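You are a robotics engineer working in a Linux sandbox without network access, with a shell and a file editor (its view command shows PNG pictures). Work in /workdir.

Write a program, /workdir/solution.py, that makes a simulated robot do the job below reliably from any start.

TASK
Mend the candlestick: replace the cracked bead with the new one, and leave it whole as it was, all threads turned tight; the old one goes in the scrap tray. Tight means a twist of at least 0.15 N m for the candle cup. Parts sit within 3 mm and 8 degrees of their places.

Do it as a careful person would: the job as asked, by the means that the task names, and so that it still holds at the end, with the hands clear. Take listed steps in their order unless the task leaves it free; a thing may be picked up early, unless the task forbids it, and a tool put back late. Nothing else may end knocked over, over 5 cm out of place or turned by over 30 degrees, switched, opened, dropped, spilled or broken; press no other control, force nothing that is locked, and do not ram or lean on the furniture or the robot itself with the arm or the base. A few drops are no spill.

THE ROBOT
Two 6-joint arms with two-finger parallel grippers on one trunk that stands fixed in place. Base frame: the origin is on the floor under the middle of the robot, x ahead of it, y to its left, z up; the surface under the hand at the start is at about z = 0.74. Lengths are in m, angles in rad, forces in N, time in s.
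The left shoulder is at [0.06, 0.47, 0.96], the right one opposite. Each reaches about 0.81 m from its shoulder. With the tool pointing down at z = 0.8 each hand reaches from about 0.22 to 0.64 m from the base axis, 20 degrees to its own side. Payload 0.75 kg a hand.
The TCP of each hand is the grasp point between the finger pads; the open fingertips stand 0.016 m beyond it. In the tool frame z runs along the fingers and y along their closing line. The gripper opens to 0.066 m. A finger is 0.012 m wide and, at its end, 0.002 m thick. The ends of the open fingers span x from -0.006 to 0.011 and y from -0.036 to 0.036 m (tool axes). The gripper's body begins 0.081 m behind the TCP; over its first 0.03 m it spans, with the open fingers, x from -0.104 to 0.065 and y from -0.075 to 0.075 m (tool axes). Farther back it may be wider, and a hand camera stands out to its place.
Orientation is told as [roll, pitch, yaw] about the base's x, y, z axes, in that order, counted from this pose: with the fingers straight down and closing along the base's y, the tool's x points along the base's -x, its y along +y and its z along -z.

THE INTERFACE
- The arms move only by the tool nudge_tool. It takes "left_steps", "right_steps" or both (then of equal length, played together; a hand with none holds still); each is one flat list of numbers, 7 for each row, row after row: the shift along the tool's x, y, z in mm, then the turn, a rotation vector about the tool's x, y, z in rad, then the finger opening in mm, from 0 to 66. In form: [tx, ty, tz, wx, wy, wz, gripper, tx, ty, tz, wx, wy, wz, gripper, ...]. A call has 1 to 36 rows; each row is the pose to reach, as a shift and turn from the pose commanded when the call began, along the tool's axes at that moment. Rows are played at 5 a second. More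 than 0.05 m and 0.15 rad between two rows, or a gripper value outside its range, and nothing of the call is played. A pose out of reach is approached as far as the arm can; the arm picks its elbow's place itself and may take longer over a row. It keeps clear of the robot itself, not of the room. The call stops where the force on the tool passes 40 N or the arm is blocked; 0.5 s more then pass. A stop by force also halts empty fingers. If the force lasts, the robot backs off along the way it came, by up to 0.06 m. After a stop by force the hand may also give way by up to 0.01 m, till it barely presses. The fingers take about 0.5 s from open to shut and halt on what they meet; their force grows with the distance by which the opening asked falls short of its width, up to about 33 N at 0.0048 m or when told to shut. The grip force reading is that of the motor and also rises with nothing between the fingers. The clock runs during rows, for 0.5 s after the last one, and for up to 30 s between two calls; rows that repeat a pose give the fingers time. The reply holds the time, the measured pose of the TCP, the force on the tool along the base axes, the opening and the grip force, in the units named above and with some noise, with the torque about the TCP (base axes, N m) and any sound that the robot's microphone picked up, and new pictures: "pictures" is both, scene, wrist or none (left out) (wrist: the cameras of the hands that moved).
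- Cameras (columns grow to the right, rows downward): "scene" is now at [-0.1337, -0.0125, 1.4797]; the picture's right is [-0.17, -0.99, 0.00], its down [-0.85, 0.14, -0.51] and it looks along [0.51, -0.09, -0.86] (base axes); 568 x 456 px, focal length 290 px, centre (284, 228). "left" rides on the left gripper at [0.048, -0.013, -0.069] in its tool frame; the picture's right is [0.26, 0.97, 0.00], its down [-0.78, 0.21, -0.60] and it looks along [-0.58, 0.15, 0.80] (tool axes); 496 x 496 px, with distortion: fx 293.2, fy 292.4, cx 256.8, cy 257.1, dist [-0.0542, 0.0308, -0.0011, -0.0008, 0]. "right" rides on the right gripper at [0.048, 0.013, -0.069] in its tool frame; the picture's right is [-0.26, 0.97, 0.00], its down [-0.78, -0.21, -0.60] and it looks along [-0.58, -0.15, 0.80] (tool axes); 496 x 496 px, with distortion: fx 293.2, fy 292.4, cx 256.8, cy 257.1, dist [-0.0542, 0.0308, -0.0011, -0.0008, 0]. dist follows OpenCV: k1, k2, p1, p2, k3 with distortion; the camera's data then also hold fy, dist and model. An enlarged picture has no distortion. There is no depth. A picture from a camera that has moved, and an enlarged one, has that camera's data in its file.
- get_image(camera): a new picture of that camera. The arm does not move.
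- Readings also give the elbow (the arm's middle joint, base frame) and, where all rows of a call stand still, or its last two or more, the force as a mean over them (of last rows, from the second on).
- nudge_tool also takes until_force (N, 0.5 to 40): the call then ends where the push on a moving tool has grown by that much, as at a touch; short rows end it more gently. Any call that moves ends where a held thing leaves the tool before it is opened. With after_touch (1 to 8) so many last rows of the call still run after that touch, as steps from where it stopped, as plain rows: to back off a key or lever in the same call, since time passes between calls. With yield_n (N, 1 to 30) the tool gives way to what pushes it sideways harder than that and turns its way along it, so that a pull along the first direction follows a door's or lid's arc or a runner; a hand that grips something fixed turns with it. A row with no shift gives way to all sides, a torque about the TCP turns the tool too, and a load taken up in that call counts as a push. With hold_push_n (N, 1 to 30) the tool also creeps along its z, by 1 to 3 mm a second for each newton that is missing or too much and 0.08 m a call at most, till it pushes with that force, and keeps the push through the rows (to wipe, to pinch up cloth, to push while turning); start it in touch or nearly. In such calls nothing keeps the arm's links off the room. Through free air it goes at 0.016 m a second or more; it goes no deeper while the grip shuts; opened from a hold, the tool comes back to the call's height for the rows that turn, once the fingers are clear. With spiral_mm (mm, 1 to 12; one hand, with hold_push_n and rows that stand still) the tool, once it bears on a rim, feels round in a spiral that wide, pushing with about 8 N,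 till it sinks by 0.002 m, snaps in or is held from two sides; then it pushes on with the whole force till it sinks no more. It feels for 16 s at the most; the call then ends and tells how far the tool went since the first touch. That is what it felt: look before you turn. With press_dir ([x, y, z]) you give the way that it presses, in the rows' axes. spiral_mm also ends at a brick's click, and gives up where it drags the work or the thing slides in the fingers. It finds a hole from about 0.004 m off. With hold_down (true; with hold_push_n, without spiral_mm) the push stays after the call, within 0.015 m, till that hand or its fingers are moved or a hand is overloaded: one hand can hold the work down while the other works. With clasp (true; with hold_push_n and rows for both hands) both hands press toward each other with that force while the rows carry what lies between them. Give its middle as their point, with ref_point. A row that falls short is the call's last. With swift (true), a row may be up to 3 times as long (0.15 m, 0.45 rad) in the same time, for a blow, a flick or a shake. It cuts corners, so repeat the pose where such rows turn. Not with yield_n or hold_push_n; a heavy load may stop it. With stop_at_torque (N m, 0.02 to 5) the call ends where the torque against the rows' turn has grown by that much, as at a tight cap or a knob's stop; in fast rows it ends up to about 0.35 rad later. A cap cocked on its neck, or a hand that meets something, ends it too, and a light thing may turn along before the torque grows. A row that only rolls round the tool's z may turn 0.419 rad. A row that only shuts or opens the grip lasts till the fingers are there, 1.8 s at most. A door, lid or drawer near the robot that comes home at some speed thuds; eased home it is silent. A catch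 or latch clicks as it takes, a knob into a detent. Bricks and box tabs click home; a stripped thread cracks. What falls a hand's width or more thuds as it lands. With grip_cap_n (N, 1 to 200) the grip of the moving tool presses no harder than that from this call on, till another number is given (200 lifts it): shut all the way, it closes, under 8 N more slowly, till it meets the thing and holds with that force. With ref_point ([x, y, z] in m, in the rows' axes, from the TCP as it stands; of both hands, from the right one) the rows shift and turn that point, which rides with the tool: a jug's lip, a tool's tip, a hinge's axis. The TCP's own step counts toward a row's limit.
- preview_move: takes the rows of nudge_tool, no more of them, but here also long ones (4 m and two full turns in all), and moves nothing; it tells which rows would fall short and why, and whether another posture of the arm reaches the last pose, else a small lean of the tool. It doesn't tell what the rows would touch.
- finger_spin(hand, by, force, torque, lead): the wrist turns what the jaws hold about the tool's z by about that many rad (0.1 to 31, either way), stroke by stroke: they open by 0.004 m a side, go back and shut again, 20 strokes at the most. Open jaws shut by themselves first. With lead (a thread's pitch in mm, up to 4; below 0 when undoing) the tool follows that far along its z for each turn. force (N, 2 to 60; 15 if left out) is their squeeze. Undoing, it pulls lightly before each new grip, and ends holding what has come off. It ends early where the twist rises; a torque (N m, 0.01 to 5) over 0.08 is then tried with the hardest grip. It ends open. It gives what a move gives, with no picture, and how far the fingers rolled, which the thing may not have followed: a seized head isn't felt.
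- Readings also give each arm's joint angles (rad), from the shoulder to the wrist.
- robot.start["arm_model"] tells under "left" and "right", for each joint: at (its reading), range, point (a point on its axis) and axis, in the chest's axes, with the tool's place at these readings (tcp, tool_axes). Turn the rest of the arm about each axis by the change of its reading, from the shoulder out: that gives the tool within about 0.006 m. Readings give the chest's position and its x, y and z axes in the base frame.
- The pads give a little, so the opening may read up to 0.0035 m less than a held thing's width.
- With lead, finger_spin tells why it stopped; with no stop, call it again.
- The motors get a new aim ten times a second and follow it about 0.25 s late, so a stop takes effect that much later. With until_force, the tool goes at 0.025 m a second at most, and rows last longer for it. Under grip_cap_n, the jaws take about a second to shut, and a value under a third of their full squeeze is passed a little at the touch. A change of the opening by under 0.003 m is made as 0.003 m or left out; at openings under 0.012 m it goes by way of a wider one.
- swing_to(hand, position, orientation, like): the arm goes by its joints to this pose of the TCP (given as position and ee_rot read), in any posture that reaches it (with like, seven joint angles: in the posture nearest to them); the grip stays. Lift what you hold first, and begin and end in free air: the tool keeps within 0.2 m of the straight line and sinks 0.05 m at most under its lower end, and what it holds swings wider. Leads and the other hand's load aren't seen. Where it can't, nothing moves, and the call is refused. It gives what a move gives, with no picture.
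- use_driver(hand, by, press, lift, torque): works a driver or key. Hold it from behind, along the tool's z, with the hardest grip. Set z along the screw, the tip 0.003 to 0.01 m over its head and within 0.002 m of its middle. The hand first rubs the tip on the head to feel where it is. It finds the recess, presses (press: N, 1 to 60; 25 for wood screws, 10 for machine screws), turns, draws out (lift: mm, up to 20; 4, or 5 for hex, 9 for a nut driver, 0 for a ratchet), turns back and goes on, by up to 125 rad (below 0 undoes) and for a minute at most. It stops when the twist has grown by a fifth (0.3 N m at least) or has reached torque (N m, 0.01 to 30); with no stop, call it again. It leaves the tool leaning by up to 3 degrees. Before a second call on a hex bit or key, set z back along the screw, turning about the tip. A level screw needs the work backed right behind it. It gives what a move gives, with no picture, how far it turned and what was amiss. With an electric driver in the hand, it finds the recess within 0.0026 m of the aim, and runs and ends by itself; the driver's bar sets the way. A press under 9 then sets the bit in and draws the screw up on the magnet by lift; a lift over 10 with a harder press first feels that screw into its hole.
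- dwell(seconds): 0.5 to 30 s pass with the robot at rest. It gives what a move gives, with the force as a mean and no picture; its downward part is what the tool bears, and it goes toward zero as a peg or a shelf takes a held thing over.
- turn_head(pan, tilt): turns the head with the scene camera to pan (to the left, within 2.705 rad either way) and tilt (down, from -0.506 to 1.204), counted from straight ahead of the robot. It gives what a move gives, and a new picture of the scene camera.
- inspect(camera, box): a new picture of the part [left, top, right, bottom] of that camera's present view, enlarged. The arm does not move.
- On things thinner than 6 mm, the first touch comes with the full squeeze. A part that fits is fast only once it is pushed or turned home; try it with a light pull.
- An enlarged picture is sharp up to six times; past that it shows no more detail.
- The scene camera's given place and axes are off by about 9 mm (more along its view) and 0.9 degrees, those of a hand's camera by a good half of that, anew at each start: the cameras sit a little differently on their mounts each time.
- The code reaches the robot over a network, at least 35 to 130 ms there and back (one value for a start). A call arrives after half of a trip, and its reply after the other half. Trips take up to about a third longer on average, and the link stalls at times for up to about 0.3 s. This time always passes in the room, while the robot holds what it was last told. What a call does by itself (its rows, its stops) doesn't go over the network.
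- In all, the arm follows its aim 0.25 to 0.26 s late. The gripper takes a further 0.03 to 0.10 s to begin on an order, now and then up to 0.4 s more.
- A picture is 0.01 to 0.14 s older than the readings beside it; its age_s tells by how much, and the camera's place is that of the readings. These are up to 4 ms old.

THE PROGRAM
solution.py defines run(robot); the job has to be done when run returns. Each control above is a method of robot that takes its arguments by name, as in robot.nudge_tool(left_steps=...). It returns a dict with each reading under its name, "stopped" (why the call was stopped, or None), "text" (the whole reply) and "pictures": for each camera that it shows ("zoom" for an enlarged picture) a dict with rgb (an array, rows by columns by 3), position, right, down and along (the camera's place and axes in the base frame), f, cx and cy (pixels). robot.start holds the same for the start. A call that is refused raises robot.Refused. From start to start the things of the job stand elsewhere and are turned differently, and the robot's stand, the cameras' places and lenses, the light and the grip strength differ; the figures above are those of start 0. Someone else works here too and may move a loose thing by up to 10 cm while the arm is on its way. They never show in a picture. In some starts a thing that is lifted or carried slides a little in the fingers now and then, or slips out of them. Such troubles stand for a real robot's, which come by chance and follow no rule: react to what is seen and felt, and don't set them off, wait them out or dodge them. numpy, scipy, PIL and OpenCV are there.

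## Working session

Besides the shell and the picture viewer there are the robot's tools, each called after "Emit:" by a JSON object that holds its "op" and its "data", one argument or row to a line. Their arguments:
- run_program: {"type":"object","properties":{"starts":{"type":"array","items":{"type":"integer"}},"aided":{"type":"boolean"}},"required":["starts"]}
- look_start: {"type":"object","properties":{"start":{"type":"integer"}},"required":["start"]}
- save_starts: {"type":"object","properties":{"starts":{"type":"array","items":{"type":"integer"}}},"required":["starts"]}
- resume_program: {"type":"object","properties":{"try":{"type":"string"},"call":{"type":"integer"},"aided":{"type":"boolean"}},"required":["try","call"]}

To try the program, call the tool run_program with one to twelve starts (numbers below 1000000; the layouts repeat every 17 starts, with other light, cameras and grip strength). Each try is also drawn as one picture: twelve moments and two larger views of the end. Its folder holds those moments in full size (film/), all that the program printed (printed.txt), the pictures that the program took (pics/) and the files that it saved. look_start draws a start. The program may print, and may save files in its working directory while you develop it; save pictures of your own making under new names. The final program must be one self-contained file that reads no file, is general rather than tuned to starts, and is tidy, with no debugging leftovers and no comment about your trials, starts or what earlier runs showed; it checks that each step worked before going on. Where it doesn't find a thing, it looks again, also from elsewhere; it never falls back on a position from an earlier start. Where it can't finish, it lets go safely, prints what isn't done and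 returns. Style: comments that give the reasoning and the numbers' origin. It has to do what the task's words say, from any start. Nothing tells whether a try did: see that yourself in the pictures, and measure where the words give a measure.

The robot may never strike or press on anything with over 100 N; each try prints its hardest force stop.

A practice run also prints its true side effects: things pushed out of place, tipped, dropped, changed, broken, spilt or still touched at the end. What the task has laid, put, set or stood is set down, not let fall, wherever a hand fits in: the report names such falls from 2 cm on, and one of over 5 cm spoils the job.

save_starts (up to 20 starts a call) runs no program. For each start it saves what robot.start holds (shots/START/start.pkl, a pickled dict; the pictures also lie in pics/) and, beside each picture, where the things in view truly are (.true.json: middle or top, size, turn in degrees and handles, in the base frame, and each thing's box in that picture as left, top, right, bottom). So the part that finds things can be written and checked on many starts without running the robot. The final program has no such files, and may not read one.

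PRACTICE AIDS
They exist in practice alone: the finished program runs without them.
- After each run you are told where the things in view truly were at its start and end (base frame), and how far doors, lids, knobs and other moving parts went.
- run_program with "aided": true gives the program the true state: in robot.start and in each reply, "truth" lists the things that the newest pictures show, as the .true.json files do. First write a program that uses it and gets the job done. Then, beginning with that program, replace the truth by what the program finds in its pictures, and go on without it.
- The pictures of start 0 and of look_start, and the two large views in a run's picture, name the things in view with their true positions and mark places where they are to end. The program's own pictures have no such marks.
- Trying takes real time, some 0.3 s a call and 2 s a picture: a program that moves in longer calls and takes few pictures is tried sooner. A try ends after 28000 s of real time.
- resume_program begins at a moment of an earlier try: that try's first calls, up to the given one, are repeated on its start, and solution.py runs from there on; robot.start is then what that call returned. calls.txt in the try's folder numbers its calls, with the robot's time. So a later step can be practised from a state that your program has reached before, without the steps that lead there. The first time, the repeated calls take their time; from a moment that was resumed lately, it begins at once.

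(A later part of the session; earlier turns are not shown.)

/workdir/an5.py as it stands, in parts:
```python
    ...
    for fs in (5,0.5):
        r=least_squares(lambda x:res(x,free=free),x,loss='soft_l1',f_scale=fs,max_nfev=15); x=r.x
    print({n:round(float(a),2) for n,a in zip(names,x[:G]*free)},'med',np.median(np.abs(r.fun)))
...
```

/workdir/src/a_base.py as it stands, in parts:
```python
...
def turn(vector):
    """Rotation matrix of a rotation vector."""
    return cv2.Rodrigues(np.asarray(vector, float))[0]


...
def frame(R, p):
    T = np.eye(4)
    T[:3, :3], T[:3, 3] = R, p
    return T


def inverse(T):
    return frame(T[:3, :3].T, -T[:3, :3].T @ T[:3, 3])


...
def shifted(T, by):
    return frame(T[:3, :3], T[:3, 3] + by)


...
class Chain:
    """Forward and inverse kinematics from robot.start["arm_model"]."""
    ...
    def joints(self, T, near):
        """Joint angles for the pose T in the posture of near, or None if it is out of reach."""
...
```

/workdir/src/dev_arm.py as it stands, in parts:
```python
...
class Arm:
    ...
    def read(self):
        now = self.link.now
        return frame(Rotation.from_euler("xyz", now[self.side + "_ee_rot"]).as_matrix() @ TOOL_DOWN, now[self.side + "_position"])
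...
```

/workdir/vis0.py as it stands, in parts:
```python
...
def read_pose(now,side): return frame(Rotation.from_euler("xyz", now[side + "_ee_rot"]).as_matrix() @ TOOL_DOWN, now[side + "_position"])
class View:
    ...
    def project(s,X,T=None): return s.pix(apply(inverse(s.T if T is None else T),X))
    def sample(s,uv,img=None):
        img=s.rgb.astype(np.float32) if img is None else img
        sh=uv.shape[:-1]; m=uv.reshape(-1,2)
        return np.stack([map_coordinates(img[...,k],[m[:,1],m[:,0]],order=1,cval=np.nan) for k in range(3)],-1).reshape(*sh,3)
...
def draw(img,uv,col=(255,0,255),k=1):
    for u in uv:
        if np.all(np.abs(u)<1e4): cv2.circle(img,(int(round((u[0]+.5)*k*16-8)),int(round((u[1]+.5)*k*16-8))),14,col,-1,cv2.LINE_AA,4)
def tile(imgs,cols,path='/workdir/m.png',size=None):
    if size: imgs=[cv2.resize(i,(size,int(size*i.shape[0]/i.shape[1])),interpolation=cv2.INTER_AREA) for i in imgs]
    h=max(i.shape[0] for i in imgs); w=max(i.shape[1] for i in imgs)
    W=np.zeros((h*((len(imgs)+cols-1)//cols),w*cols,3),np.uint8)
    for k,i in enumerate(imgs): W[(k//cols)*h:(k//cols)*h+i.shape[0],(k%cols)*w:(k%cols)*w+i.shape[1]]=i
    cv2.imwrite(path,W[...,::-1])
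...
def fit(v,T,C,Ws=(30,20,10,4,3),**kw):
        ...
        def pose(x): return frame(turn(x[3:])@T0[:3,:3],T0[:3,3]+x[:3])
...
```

Emit:
{"op": "run_program", "data": {
  "starts": [1,7,19],
  "aided": true
}}

```text
start 1: the program ran to its end; ended at 88 s after 61 calls; force stops 0; side effects: none; picture: runs/007_start1/film.png
truly, at the start (base frame, m): silver stem middle [0.38, -0.048, 0.791], turned -90.0 degrees; gilt collar middle [0.38, -0.048, 0.81], turned -90.0 degrees; new bead middle [0.388, 0.09, 0.765], turned 30.0 degrees; drip pan middle [0.38, -0.048, 0.855], turned -90.0 degrees; candle cup middle [0.38, -0.048, 0.873], turned -90.0 degrees; cracked bead middle [0.38, -0.048, 0.828], turned -90.0 degrees; candle scrap top [0.44, -0.228, 0.756], turned -90.0 degrees; candlestick foot middle [0.38, -0.048, 0.808], turned -90.0 degrees; repair board middle [0.38, -0.048, 0.75], turned -90.0 degrees; scrap tray middle [0.44, -0.228, 0.766], turned -90.0 degrees
truly, at the end (base frame, m): silver stem middle [0.38, -0.048, 0.791], turned -90.0 degrees; new bead middle [0.388, 0.09, 0.765], turned 30.0 degrees; drip pan middle [0.38, -0.048, 0.855], turned -90.0 degrees; candle cup middle [0.38, -0.048, 0.873], turned -90.0 degrees; candle scrap top [0.44, -0.228, 0.756], turned -90.0 degrees; scrap tray middle [0.44, -0.228, 0.766], turned -90.0 degrees; candlestick foot middle [0.38, -0.048, 0.808], turned -90.0 degrees; repair board middle [0.38, -0.048, 0.75], turned -90.0 degrees

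start 7: the program ran to its end; ended at 88 s after 61 calls; force stops 0; side effects: none; picture: runs/007_start7/film.png
truly, at the start (base frame, m): silver stem middle [0.33, -0.098, 0.791], turned -90.0 degrees; gilt collar middle [0.33, -0.098, 0.81], turned -90.0 degrees; new bead middle [0.418, 0.018, 0.765], turned 95.0 degrees; drip pan middle [0.33, -0.098, 0.855], turned -90.0 degrees; candle cup middle [0.33, -0.098, 0.873], turned -90.0 degrees; cracked bead middle [0.33, -0.098, 0.828], turned -90.0 degrees; candle scrap top [0.39, -0.278, 0.756], turned -90.0 degrees; candlestick foot middle [0.33, -0.098, 0.808], turned -90.0 degrees; scrap tray middle [0.39, -0.278, 0.766], turned -90.0 degrees; repair board middle [0.33, -0.098, 0.75], turned -90.0 degrees; candlestick leaflet middle [0.681, -0.018, 0.873], turned -85.0 degrees
truly, at the end (base frame, m): silver stem middle [0.33, -0.098, 0.791], turned -90.0 degrees; new bead middle [0.418, 0.018, 0.765], turned 95.0 degrees; drip pan middle [0.33, -0.098, 0.855], turned -90.0 degrees; candle cup middle [0.33, -0.098, 0.873], turned -90.0 degrees; candle scrap top [0.39, -0.278, 0.756], turned -90.0 degrees; scrap tray middle [0.39, -0.278, 0.766], turned -90.0 degrees; candlestick foot middle [0.33, -0.098, 0.808], turned -90.0 degrees; repair board middle [0.33, -0.098, 0.75], turned -90.0 degrees

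start 19: the program crashed; ended at 0 s after 1 calls; force stops 0; side effects: none; picture: runs/007_start19/film.png
truly, at the start (base frame, m): silver stem middle [0.38, -0.048, 0.791], turned -90.0 degrees; gilt collar middle [0.38, -0.048, 0.81], turned -90.0 degrees; new bead middle [0.481, 0.002, 0.765], turned 122.0 degrees; drip pan middle [0.38, -0.048, 0.855], turned -90.0 degrees; candle cup middle [0.38, -0.048, 0.873], turned -90.0 degrees; cracked bead middle [0.38, -0.048, 0.828], turned -90.0 degrees; candle scrap top [0.44, -0.228, 0.756], turned -90.0 degrees; candlestick foot middle [0.38, -0.048, 0.808], turned -90.0 degrees; repair board middle [0.38, -0.048, 0.75], turned -90.0 degrees; scrap tray middle [0.44, -0.228, 0.766], turned -90.0 degrees; candlestick leaflet middle [0.731, -0.024, 0.873], turned -94.0 degrees
truly, at the end (base frame, m): silver stem middle [0.38, -0.048, 0.791], turned -90.0 degrees; gilt collar middle [0.38, -0.048, 0.81], turned -90.0 degrees; new bead middle [0.481, 0.002, 0.765], turned 122.0 degrees; drip pan middle [0.38, -0.048, 0.855], turned -90.0 degrees; candle cup middle [0.38, -0.048, 0.873], turned -90.0 degrees; cracked bead middle [0.38, -0.048, 0.828], turned -90.0 degrees; candle scrap top [0.44, -0.228, 0.756], turned -90.0 degrees; candlestick foot middle [0.38, -0.048, 0.808], turned -90.0 degrees; repair board middle [0.38, -0.048, 0.75], turned -90.0 degrees; scrap tray middle [0.44, -0.228, 0.766], turned -90.0 degrees; candlestick leaflet middle [0.731, -0.024, 0.873], turned -94.0 degrees
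Traceback (most recent call last):
  File "solution.py", line 194, in run
    L.move(tool_pose([0.3,0.35,1.0],0))
    ~~~~~~^^^^^^^^^^^^^^^^^^^^^^^^^^^^^
  File "solution.py", line 154, in move
    r = self.play(aims[i:i + 36], **kw)
  File "solution.py", line 131, in play
    r = self.link.call("nudge_tool", **{self.side + "_steps": [float(x) for x in rows]}, **kw)
  File "solution.py", line 104, in call
    r = getattr(self.robot, name)(**kw)
Refused: 66.10000000000001 is not a number from 0 to 66
```

```bash
cd /workdir; cat > an6.py <<'EOF'
exec(open('vis0.py').read())
S,HR,HL,st,C=pickle.load(open('runs/007_start1/d.pkl','rb'))
out=[]
for s in S:
    if s['tag'] in('fingzoom','calzoom'):
        out.append((255*(s['pic']['rgb']/255.)**0.6).astype(np.uint8)); p=s['pic']; print(s['cam'],s['now'][s['cam']+'_finger_gap'],p['f'],p['cx'],p['cy'],p.get('fy'))
tile([out[i] for i in (0,1,3,4,5,6,8,9)],4,size=420)
EOF
python3 an6.py
```

```text
right 0.066 572.8 212.9 414.5 None
right 0.066 575.5 253.2 253.7 None
right 0.0479 575.5 253.2 253.7 None
right 0.0299 575.5 253.2 253.7 None
right 0.0139 575.5 253.2 253.7 None
left 0.066 572.8 212.9 414.5 None
left 0.066 575.5 253.2 253.7 None
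left 0.0479 575.5 253.2 253.7 None
left 0.0299 575.5 253.2 253.7 None
left 0.0139 575.5 253.2 253.7 None
```

View /workdir/m.png

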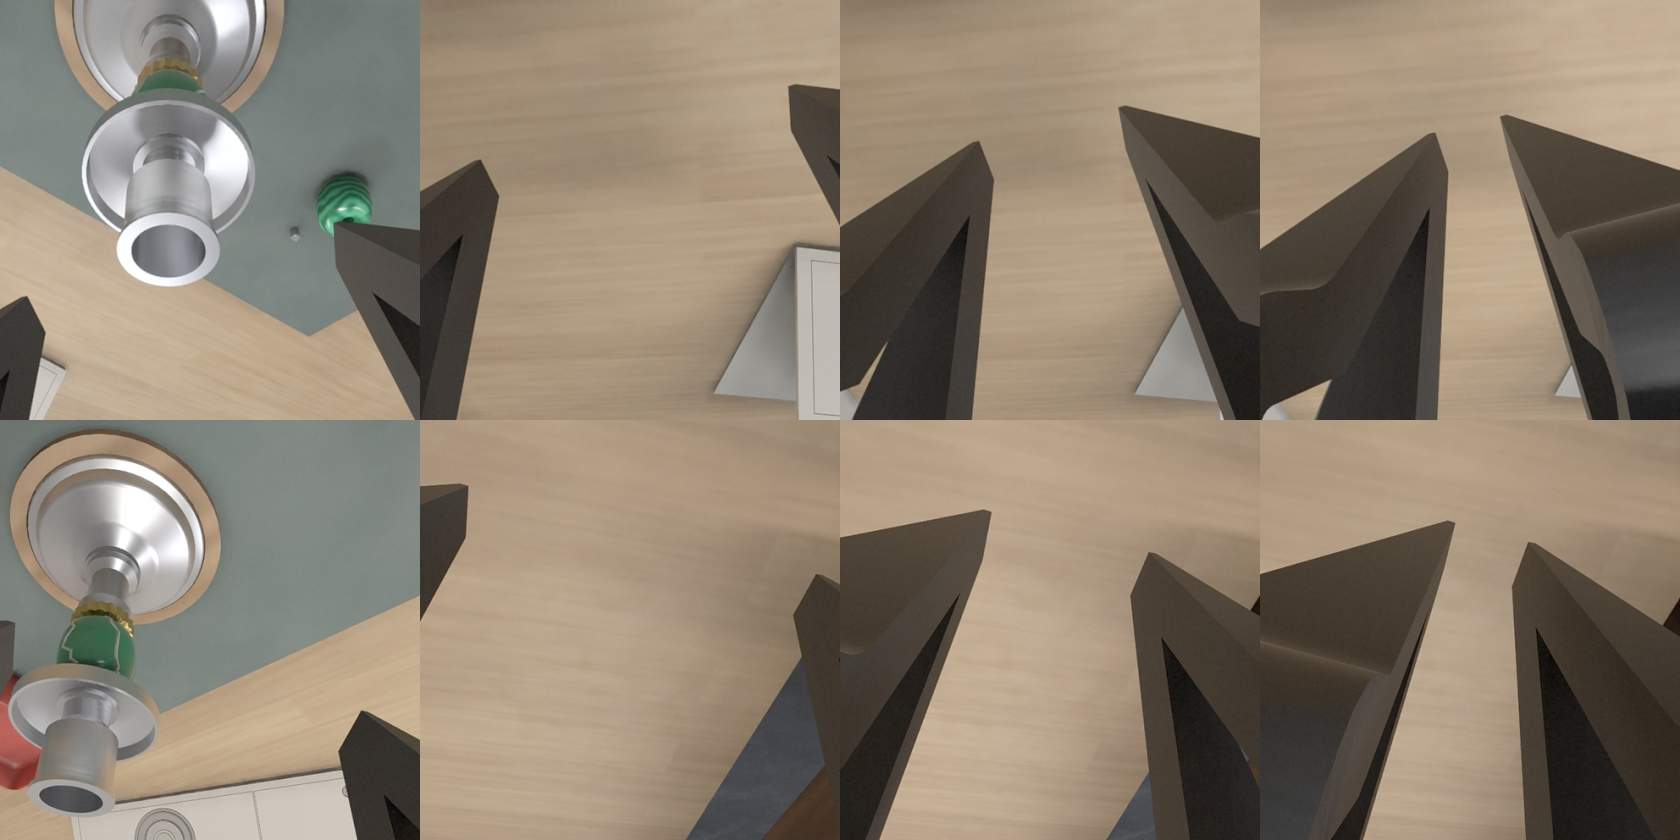

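```bash
cd /workdir; cat > an7.py <<'EOF'
exec(open('vis0.py').read())
def finger_pts(m,gap,sg):
    # m: x_far, x_near, slope_far(x per z), thick, slope_out_x, slope_out_y  (mm); z tip=16
    xf,xn,sf,th,sx,sy,yi=m; y=gap*500+yi
    s=np.linspace(1.5,26,16); a=np.linspace(0.2,0.8,8)
    P=[np.c_[xf-sf*s,y+0*s,16-s],np.c_[xf+(xn-xf)*a,y+0*a,16+0*a],np.c_[xn+sx*s*.7,y+th+sy*s*.7,16-s*.7]]
    Tn=[np.tile([-sf,0,-1],(16,1)),np.tile([1,0,0],(8,1)),np.tile([sx,sy,-1],(16,1))]
    inside=np.tile([0.5*(xf+xn),y+0.5,8],(40,1))
    f=np.array([1,sg,1])*1e-3
    return np.vstack(P)*f,np.vstack(Tn)*f*1e3,inside*f
def meas_f(v,M,X,t,inside,W):
    u=v.project(X,M); tt=v.project(X+1e-4*t,M)-u; tt/=np.linalg.norm(tt,axis=1)[:,None]
    n=np.c_[tt[:,1],-tt[:,0]]; n*=-np.sign(((v.project(inside,M)-u)*n).sum(1))[:,None]
    s=np.arange(-W-4,W+4.01,0.5)
    P=np.mean([v.sample(u[:,None]+s[None,:,None]*n[:,None]+k*tt[:,None]) for k in (-1,0,1)],0)
    f=P.mean(-1); g=np.nan_to_num(f[:,4:]-f[:,:-4]); sg=s[2:-2]; k=g[:,4:-4].argmax(1)+4; pk=g[np.arange(len(k)),k]
    win=k[:,None]+np.arange(-4,5); gw=np.maximum(np.take_along_axis(g,win,1)-0.3*pk[:,None],0)
    d=(gw*sg[win]).sum(1)/(gw.sum(1)+1e-9)
    return pk>25,u+d[:,None]*n,n
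m0=np.array([-3.5,3.5,0.15,2,0.3,0.4,0])
sets=[]
for run in ['007_start7','007_start1']:
    S,HR,HL,st,C=pickle.load(open(f'runs/{run}/d.pkl','rb'))
    for side in ('right','left'):
        K=Chain(st,side); cal=[];fin=[]
        for s in S:
            if s['cam']!=side: continue
            v=View(s['pic']); Tr=read_pose(s['now'],side); M=inverse(Tr)@v.T
            zoom=s['tag'].endswith('zoom')
            if zoom: v.c=v.c-0.5
            if s['tag'].startswith('cal'):
                q=K.joints(Tr,np.array(s['now'][side+'_joint angles'])[K.used])
                if zoom: T,m=fit(v,T,C,Ws=(6,4))
                else: T,m=fit(v,v.T,C)
                k=np.abs(m['e'])<1.5; m={a:(b[k] if a!='cov' else b) for a,b in m.items()}
                cal.append((q,M,v,m,-K.pose(q,True)[1][2],zoom))
            else: fin.append([v,M,s['now'][side+'_finger_gap'],zoom,None])
        sets.append((K,cal,fin,C))
G=7+7; NP=6+3+6+3
def mount(y): return frame(turn(y[12:15]),y[9:12])
def res(x,split=False):
    m=x[:7]; dr,dh,dh0,bias,fb,cu,cv=x[7:14]; o=[];of=[];pr=[x[7:14]/3,(m-m0)/10,[m[6]/0.5]]
    for r,(K,cal,fin,C) in enumerate(sets):
        y=x[G+NP*r:G+NP*r+NP]*1e-3; fl=np.array([0,y[6],y[7],0,y[8],0])
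        pr.append(0.3*y/np.array([.05]*6+[.02]*3+[.005]*3+[.008]*3+[.002]*3))
        for q,M,v,mm,gr,zoom in cal:
            T=shifted(K.pose(q+y[:6]+fl*gr),y[15:18])@mount(y)@M
            X=mm['X'].copy(); c=mm['K']; X[c<2,:2]+=(X[c<2,:2]-C[:2])/0.0506*dr*1e-3; X[c==0,2]+=dh*1e-3; X[c==1,2]+=dh0*1e-3
            o.append(0.5*(((v.project(X,T)+(0 if zoom else np.array([cu,cv]))-mm['u'])*mm['n']).sum(1)+bias))
        for v,M,gap,zoom,me in fin:
            X=np.vstack([finger_pts(m,gap,sg)[0] for sg in (1,-1)]); ok,u,n=me
            of.append((((v.project(X,mount(y)@M)+(0 if zoom else np.array([cu,cv]))-u)*n).sum(1)+fb)[ok])
    if split: return o,of
    return np.concatenate(o+of+pr)
x=np.zeros(G+NP*4); x[:7]=m0
for it,W in enumerate((25,15,8,4,3)):
    for r,(K,cal,fin,C) in enumerate(sets):
        y=x[G+NP*r:G+NP*r+NP]*1e-3
        for f in fin:
            v,M,gap,zoom,_=f
            pts=[finger_pts(x[:7],gap,sg) for sg in (1,-1)]
            f[4]=meas_f(v,mount(y)@M,*[np.vstack([p[i] for p in pts]) for i in range(3)],W*(2 if zoom and W>4 else 1))
    r=least_squares(res,x,loss='cauchy',f_scale=max(0.4,W/5),max_nfev=8,x_scale='jac'); x=r.x
    o,of=res(x,True); print(W,np.round(x[:7],3),np.round(x[7:14],2),np.median(np.abs(np.concatenate(o)))*2,np.median(np.abs(np.concatenate(of))))
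for r in range(4):
    y=x[G+NP*r:G+NP*r+NP]*1e-3; print('dq',np.round(np.degrees(y[:6]),2),'fl',np.round(np.degrees(y[6:9]),2),'mount',np.round(y[9:12]*1e3,1),np.round(np.degrees(y[12:15]),2),'base',np.round(y[15:18]*1e3,1))
print(np.round([np.median(np.abs(e)) for e in of],2))
out=[]
for r in (0,1,2):
    K,cal,fin,C=sets[r]; y=x[G+NP*r:G+NP*r+NP]*1e-3
    v,M,gap,zoom,me=fin[3+2*(r==2)]; img=v.rgb.copy()
    draw(img,v.project(np.vstack([finger_pts(x[:7],gap,sg)[0] for sg in (1,-1)]),mount(y)@M)); out.append(img)
tile(out,3)
EOF
time python3 an7.py
```

```text
25 [-3.663  5.238  0.157  6.186  0.295  0.3    0.339] [-0.65  1.57  2.73  0.14 -0.38 -0.46 -0.16] 1.563075210007697 2.4998601334587875
15 [-3.791  5.674  0.158  1.686  0.272  0.258  0.828] [-0.73  2.1   3.79  0.16  0.04 -0.52 -0.51] 0.294092740647164 0.8995338970038151
8 [-3.811  6.139  0.143  1.388  0.253  0.292  0.65 ] [-0.81  1.77  3.75  0.3   0.26 -0.49 -0.37] 0.2471589129357802 0.6408805801613804
4 [-1.914  8.583  0.1    0.776  0.206  0.419  0.159] [-0.62  1.48  3.67  0.18 -0.08 -0.49 -0.45] 0.13791047298030534 0.4247212535975176
3 [-1.876  8.686  0.093  0.585  0.189  0.466  0.114] [-0.62  1.43  3.68  0.19 -0.11 -0.49 -0.45] 0.13465189789209966 0.38565756345472
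dq [ 0.05 -0.92  0.67 -0.47 -0.88 -0.17] fl [ 1.46 -1.89  2.96] mount [-7.2 -1.8  0.4] [-0.04  0.31  0.18] base [-1.9  0.7 -1.5]
dq [ 0.09  3.45 -2.87 -1.52 -0.23 -1.05] fl [-3.58  5.74 -5.03] mount [ 4.2  2.6 -6.7] [-0.09 -0.08 -0.39] base [-5.6 -0.8  6.6]
dq [ 1.1   0.48 -0.11 -3.19 -0.68 -5.24] fl [-0.66  0.9  -1.22] mount [ 4.8  1.1 -6.9] [-0.11  0.15  0.15] base [-0.9  2.9  2.1]
dq [ 1.05 -0.39  0.24 -3.44  1.33  0.44] fl [ 1.43 -0.82 -0.16] mount [-3.9 -0.3  1.9] [ 0.11 -0.2  -0.49] base [ 5.7 -1.7  1.5]
[0.35 0.52 0.26 0.33 0.37 0.82 0.44 0.65 0.09 0.07 0.38 0.71 0.12 0.17 0.22 0.51 0.36 0.62 0.46 0.87 0.44 0.86 0.28 0.84 0.2  0.29 0.47 0.89 0.17 0.35 0.18 0.38]
real	0m39.728s
user	0m45.571s
sys	0m0.376s
```

View /workdir/m.png

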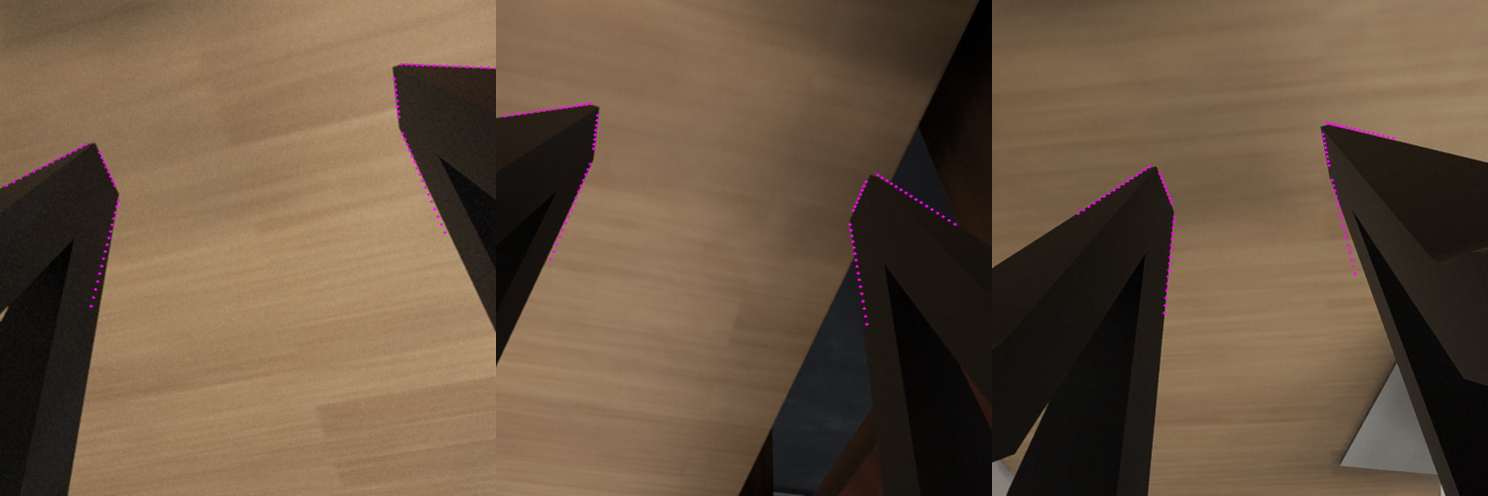

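```bash
cd /workdir; python3 - <<'EOF'
s=open('an7.py').read()
s=s.replace("xf,xn,sf,th,sx,sy,yi=m; y=gap*500+yi","xf,xn,sf,th,sx,sy,yi,syi,dz=(m[:9] if sg>0 else m[9:]); y=gap*500+yi")
s=s.replace("np.c_[xf-sf*s,y+0*s,16-s]","np.c_[xf-sf*s,y+syi*s,16-s]").replace("y+0*a,16+0*a]","y+0*a,16+dz*a]").replace("16-s*.7]]","16+dz-s*.7]]")
s=s.replace("m0=np.array([-3.5,3.5,0.15,2,0.3,0.4,0])","m0=np.array([-2,8,0.25,1,0.25,0.4,0,0,0]*2)")
s=s.replace("G=7+7","G=18+7").replace("x[:7]","x[:18]").replace("x[7:14]","x[18:25]").replace("[m[6]/0.5]]","[m[6]/0.5,m[15]/0.5],(m[:9]-m[9:])/np.array([1,1,.1,1,.1,.1,1,.1,1])*.3]")
s=s.replace("if zoom: v.c=v.c-0.5","v.c=v.c-0.5").replace("(25,15,8,4,3)","(25,15,10,8,6,4,3)").replace("max_nfev=8","max_nfev=12").replace("loss='cauchy'","loss='soft_l1'")
open('an7.py','w').write(s)
EOF
time python3 an7.py | tail -9
```

```text
8 [-0.674  8.796  0.664  1.112  0.178  0.49  -0.003  0.217 -0.233 -1.441  8.476  0.434  1.442  0.188  0.466 -0.056  0.141  0.133] [-0.62  1.55  3.5   0.18  0.47 -0.05  0.27] 0.1581963936016576 0.33996629401597356
6 [-1.569  8.871  0.579  1.114  0.178  0.491 -0.02   0.218 -0.24  -1.48   8.508  0.433  1.545  0.188  0.465 -0.128  0.142  0.138] [-0.62  1.54  3.54  0.17  0.33 -0.03  0.22] 0.15303747815149915 0.32268300957912377
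4 [-1.018  8.912  0.611  1.107  0.178  0.492 -0.028  0.214 -0.279 -1.434  8.52   0.432  1.586  0.188  0.465 -0.167  0.142  0.153] [-0.62  1.5   3.58  0.18  0.24 -0.03  0.17] 0.14834500375089832 0.30358133285296474
3 [-1.312  8.96   0.593  1.079  0.177  0.495 -0.035  0.215 -0.3   -1.439  8.511  0.426  1.644  0.188  0.464 -0.204  0.139  0.187] [-0.62  1.48  3.61  0.18  0.17 -0.02  0.15] 0.14620195770824618 0.2826710530464088
dq [ 0.09 -0.95  0.71 -0.47 -0.98  0.08] fl [ 1.44 -1.74  3.47] mount [-7.3 -1.7  1.4] [-0.02  0.33 -0.03] base [-1.8  0.5 -0.3]
dq [ 0.18  3.33 -2.61 -1.51 -0.27 -0.96] fl [-3.62  5.46 -4.09] mount [ 4.2  2.7 -5.9] [-0.1  -0.1  -0.38] base [-4.7 -0.9  7.2]
dq [ 1.12  0.62 -0.16 -3.18 -0.79 -4.71] fl [-0.79  1.13 -0.81] mount [ 4.8  1.2 -6. ] [-0.08  0.14 -0.36] base [-0.9  2.5  3.7]
dq [ 1.05 -0.35  0.19 -3.45  1.28  0.61] fl [ 1.55 -0.81  0.31] mount [-3.9 -0.2  2.7] [ 0.14 -0.21 -0.32] base [ 5.4 -1.5  2.9]
[0.36 0.5  0.13 0.14 0.14 0.39 0.38 0.65 0.33 0.51 0.28 0.32 0.13 0.23 0.11 0.17 0.37 0.82 0.37 0.55 0.25 0.3  0.32 0.36 0.55 1.01 0.19 0.33 0.13 0.19 0.15 0.3 ]
real	0m59.145s
user	1m7.566s
sys	0m0.345s
```

View /workdir/m.png

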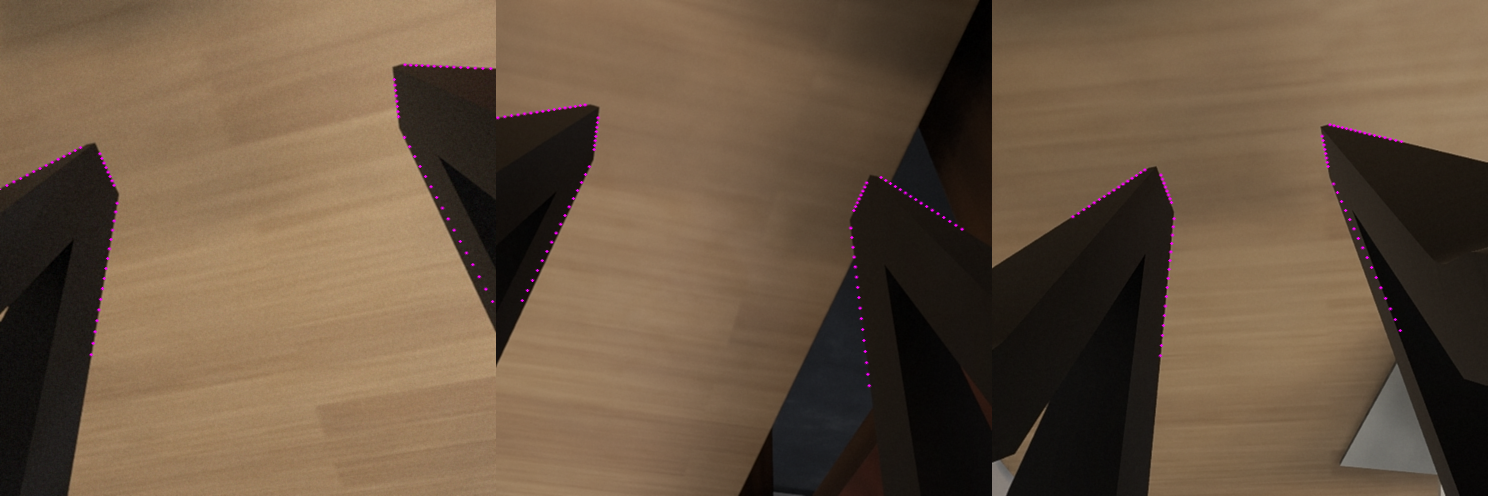

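```bash
cd /workdir; python3 - <<'EOF'
s=open('an7.py').read()
s=s.replace("inside=np.tile([0.5*(xf+xn),y+0.5,8],(40,1))","inside=np.vstack(P)+np.vstack([np.tile([1,1,0],(16,1)),np.tile([0,0.5,-1],(8,1)),np.tile([-1,-1,-1],(16,1))])")
s=s.replace("m0=np.array([-2,8,0.25,1,0.25,0.4,0,0,0]*2)","m0=np.array([-1.5,8.6,0.2,1.3,0.18,0.47,0,0,0]*2)").replace("(25,15,10,8,6,4,3)","(25,15,8,4,3)")
s=s.replace("dr,dh,dh0,bias,fb,cu,cv=x[18:25];","dr,dh,dh0,bias,fb,cu,cv=x[18:25]; cu=cv=0;")
open('an7.py','w').write(s)
EOF
time python3 an7.py | tail -8
```

```text
8 [-1.441  8.872  0.348  1.344  0.177  0.488  0.101  0.1   -0.317 -1.512  8.663  0.351  1.302  0.185  0.47  -0.396  0.096  0.236] [-0.62  1.51  3.44  0.17 -0.21 -0.    0.  ] 0.14811143151218628 0.27437171677778305
4 [-1.246  8.868  0.349  1.234  0.178  0.486  0.097  0.096 -0.303 -1.377  8.636  0.358  1.382  0.187  0.465 -0.368  0.097  0.185] [-0.62  1.46  3.52  0.18 -0.22 -0.   -0.  ] 0.14311970827623513 0.2456493127917185
3 [-1.286  8.904  0.344  1.164  0.178  0.488  0.074  0.095 -0.305 -1.396  8.629  0.357  1.444  0.187  0.464 -0.365  0.097  0.18 ] [-0.62  1.44  3.55  0.19 -0.22 -0.    0.  ] 0.14018615763417533 0.23920558708769618
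dq [ 0.07 -0.93  0.75 -0.44 -1.01 -0.14] fl [ 1.43 -1.83  3.18] mount [-7.3 -1.5  1.1] [0.04 0.34 0.16] base [-1.8  0.4 -0.5]
dq [ 0.13  3.28 -2.54 -1.51 -0.33 -0.94] fl [-3.42  5.16 -4.1 ] mount [ 4.2  2.8 -6. ] [-0.11 -0.07 -0.33] base [-5.3 -0.9  7.3]
dq [ 1.11  0.59 -0.09 -3.17 -0.79 -4.88] fl [-0.75  0.91 -0.8 ] mount [ 4.7  1.3 -6.2] [-0.05  0.18 -0.2 ] base [-0.9  2.4  3.4]
dq [ 1.   -0.29  0.19 -3.45  1.2   0.62] fl [ 1.7  -0.98  0.18] mount [-3.9 -0.1  2.5] [ 0.12 -0.19 -0.27] base [ 4.7 -1.4  3.4]
[0.22 0.37 0.07 0.17 0.17 0.37 0.35 0.66 0.33 0.58 0.19 0.32 0.11 0.24 0.08 0.23 0.28 0.3  0.2  0.4  0.26 0.47 0.32 0.56 0.28 0.38 0.2  0.39 0.12 0.25 0.11 0.17]
real	0m46.276s
user	0m52.172s
sys	0m0.330s
```

```bash
cd /workdir; python3 - <<'EOF'
s=open('an7.py').read()
s=s.replace("xf,xn,sf,th,sx,sy,yi,syi,dz=(m[:9] if sg>0 else m[9:]); y=gap*500+yi","xf,xn,sf,th,sx,sy,yi,syi,dz=m[:9]; y=gap*500*(1+m[9]/10)+yi+m[11]*sg+m[12]*((gap-0.04)/0.026)**2")
s=s.replace("return np.vstack(P)*f,","P=np.vstack(P)+[0,0,m[10]]; inside=inside+[0,0,m[10]]\n    return P*f,")
s=s.replace("m0=np.array([-1.5,8.6,0.2,1.3,0.18,0.47,0,0,0]*2)","m0=np.array([-1.3,8.7,0.35,1.3,0.18,0.47,0,0.09,0]+[0]*9)")
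s=s.replace(",[m[6]/0.5,m[15]/0.5],(m[:9]-m[9:])/np.array([1,1,.1,1,.1,.1,1,.1,1])*.3]","]").replace("[.002]*3","[.0003]*3").replace("(25,15,8,4,3)","(25,12,5,3)")
open('an7.py','w').write(s)
EOF
time python3 an7.py | tail -7
```

```text
5 [-3.602  7.068  0.353  1.507  0.18   0.48  -0.223  0.097 -0.036  0.424  1.392  0.264  0.061 -0.     0.    -0.     0.     0.   ] [-0.59  1.38  3.31  0.16 -0.24  0.   -0.  ] 0.1704880752931809 0.24417706787103968
3 [-3.141  7.253  0.362  1.446  0.182  0.476 -0.192  0.098 -0.057  0.367  0.851  0.275  0.067  0.     0.    -0.    -0.    -0.   ] [-0.59  1.35  3.37  0.17 -0.23 -0.    0.  ] 0.16071699212760066 0.22337703952109342
dq [ 0.08 -0.91  0.93 -0.36 -1.16 -0.21] fl [ 1.47 -2.08  2.05] mount [-7.6 -1.  -1.1] [0.15 0.42 0.21] base [-1.3 -0.1 -1.9]
dq [ 0.34  1.93 -1.45 -1.49  0.07 -0.82] fl [-1.95  2.28 -3.18] mount [ 4.2  2.4 -8.4] [-0.15 -0.05 -0.38] base [-2.3 -1.6  0.7]
dq [ 1.11  0.5  -0.02 -3.13 -0.67 -4.95] fl [-0.64  0.49 -1.93] mount [ 4.8  1.9 -8.7] [ 0.07  0.16 -0.16] base [-0.4  2.4  0.3]
dq [ 0.89 -0.68 -0.02 -3.46  1.4   0.47] fl [ 2.8  -1.62 -0.52] mount [-4.1 -0.5  0.4] [ 0.05 -0.14 -0.32] base [ 3.2 -0.6  0.3]
[0.21 0.32 0.07 0.11 0.15 0.33 0.37 0.62 0.17 0.2  0.16 0.27 0.09 0.24 0.11 0.32 0.3  0.43 0.22 0.43 0.27 0.53 0.22 0.36 0.26 0.39 0.29 0.51 0.12 0.26 0.12 0.17]
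real	0m47.048s
user	0m53.443s
sys	0m0.348s
```

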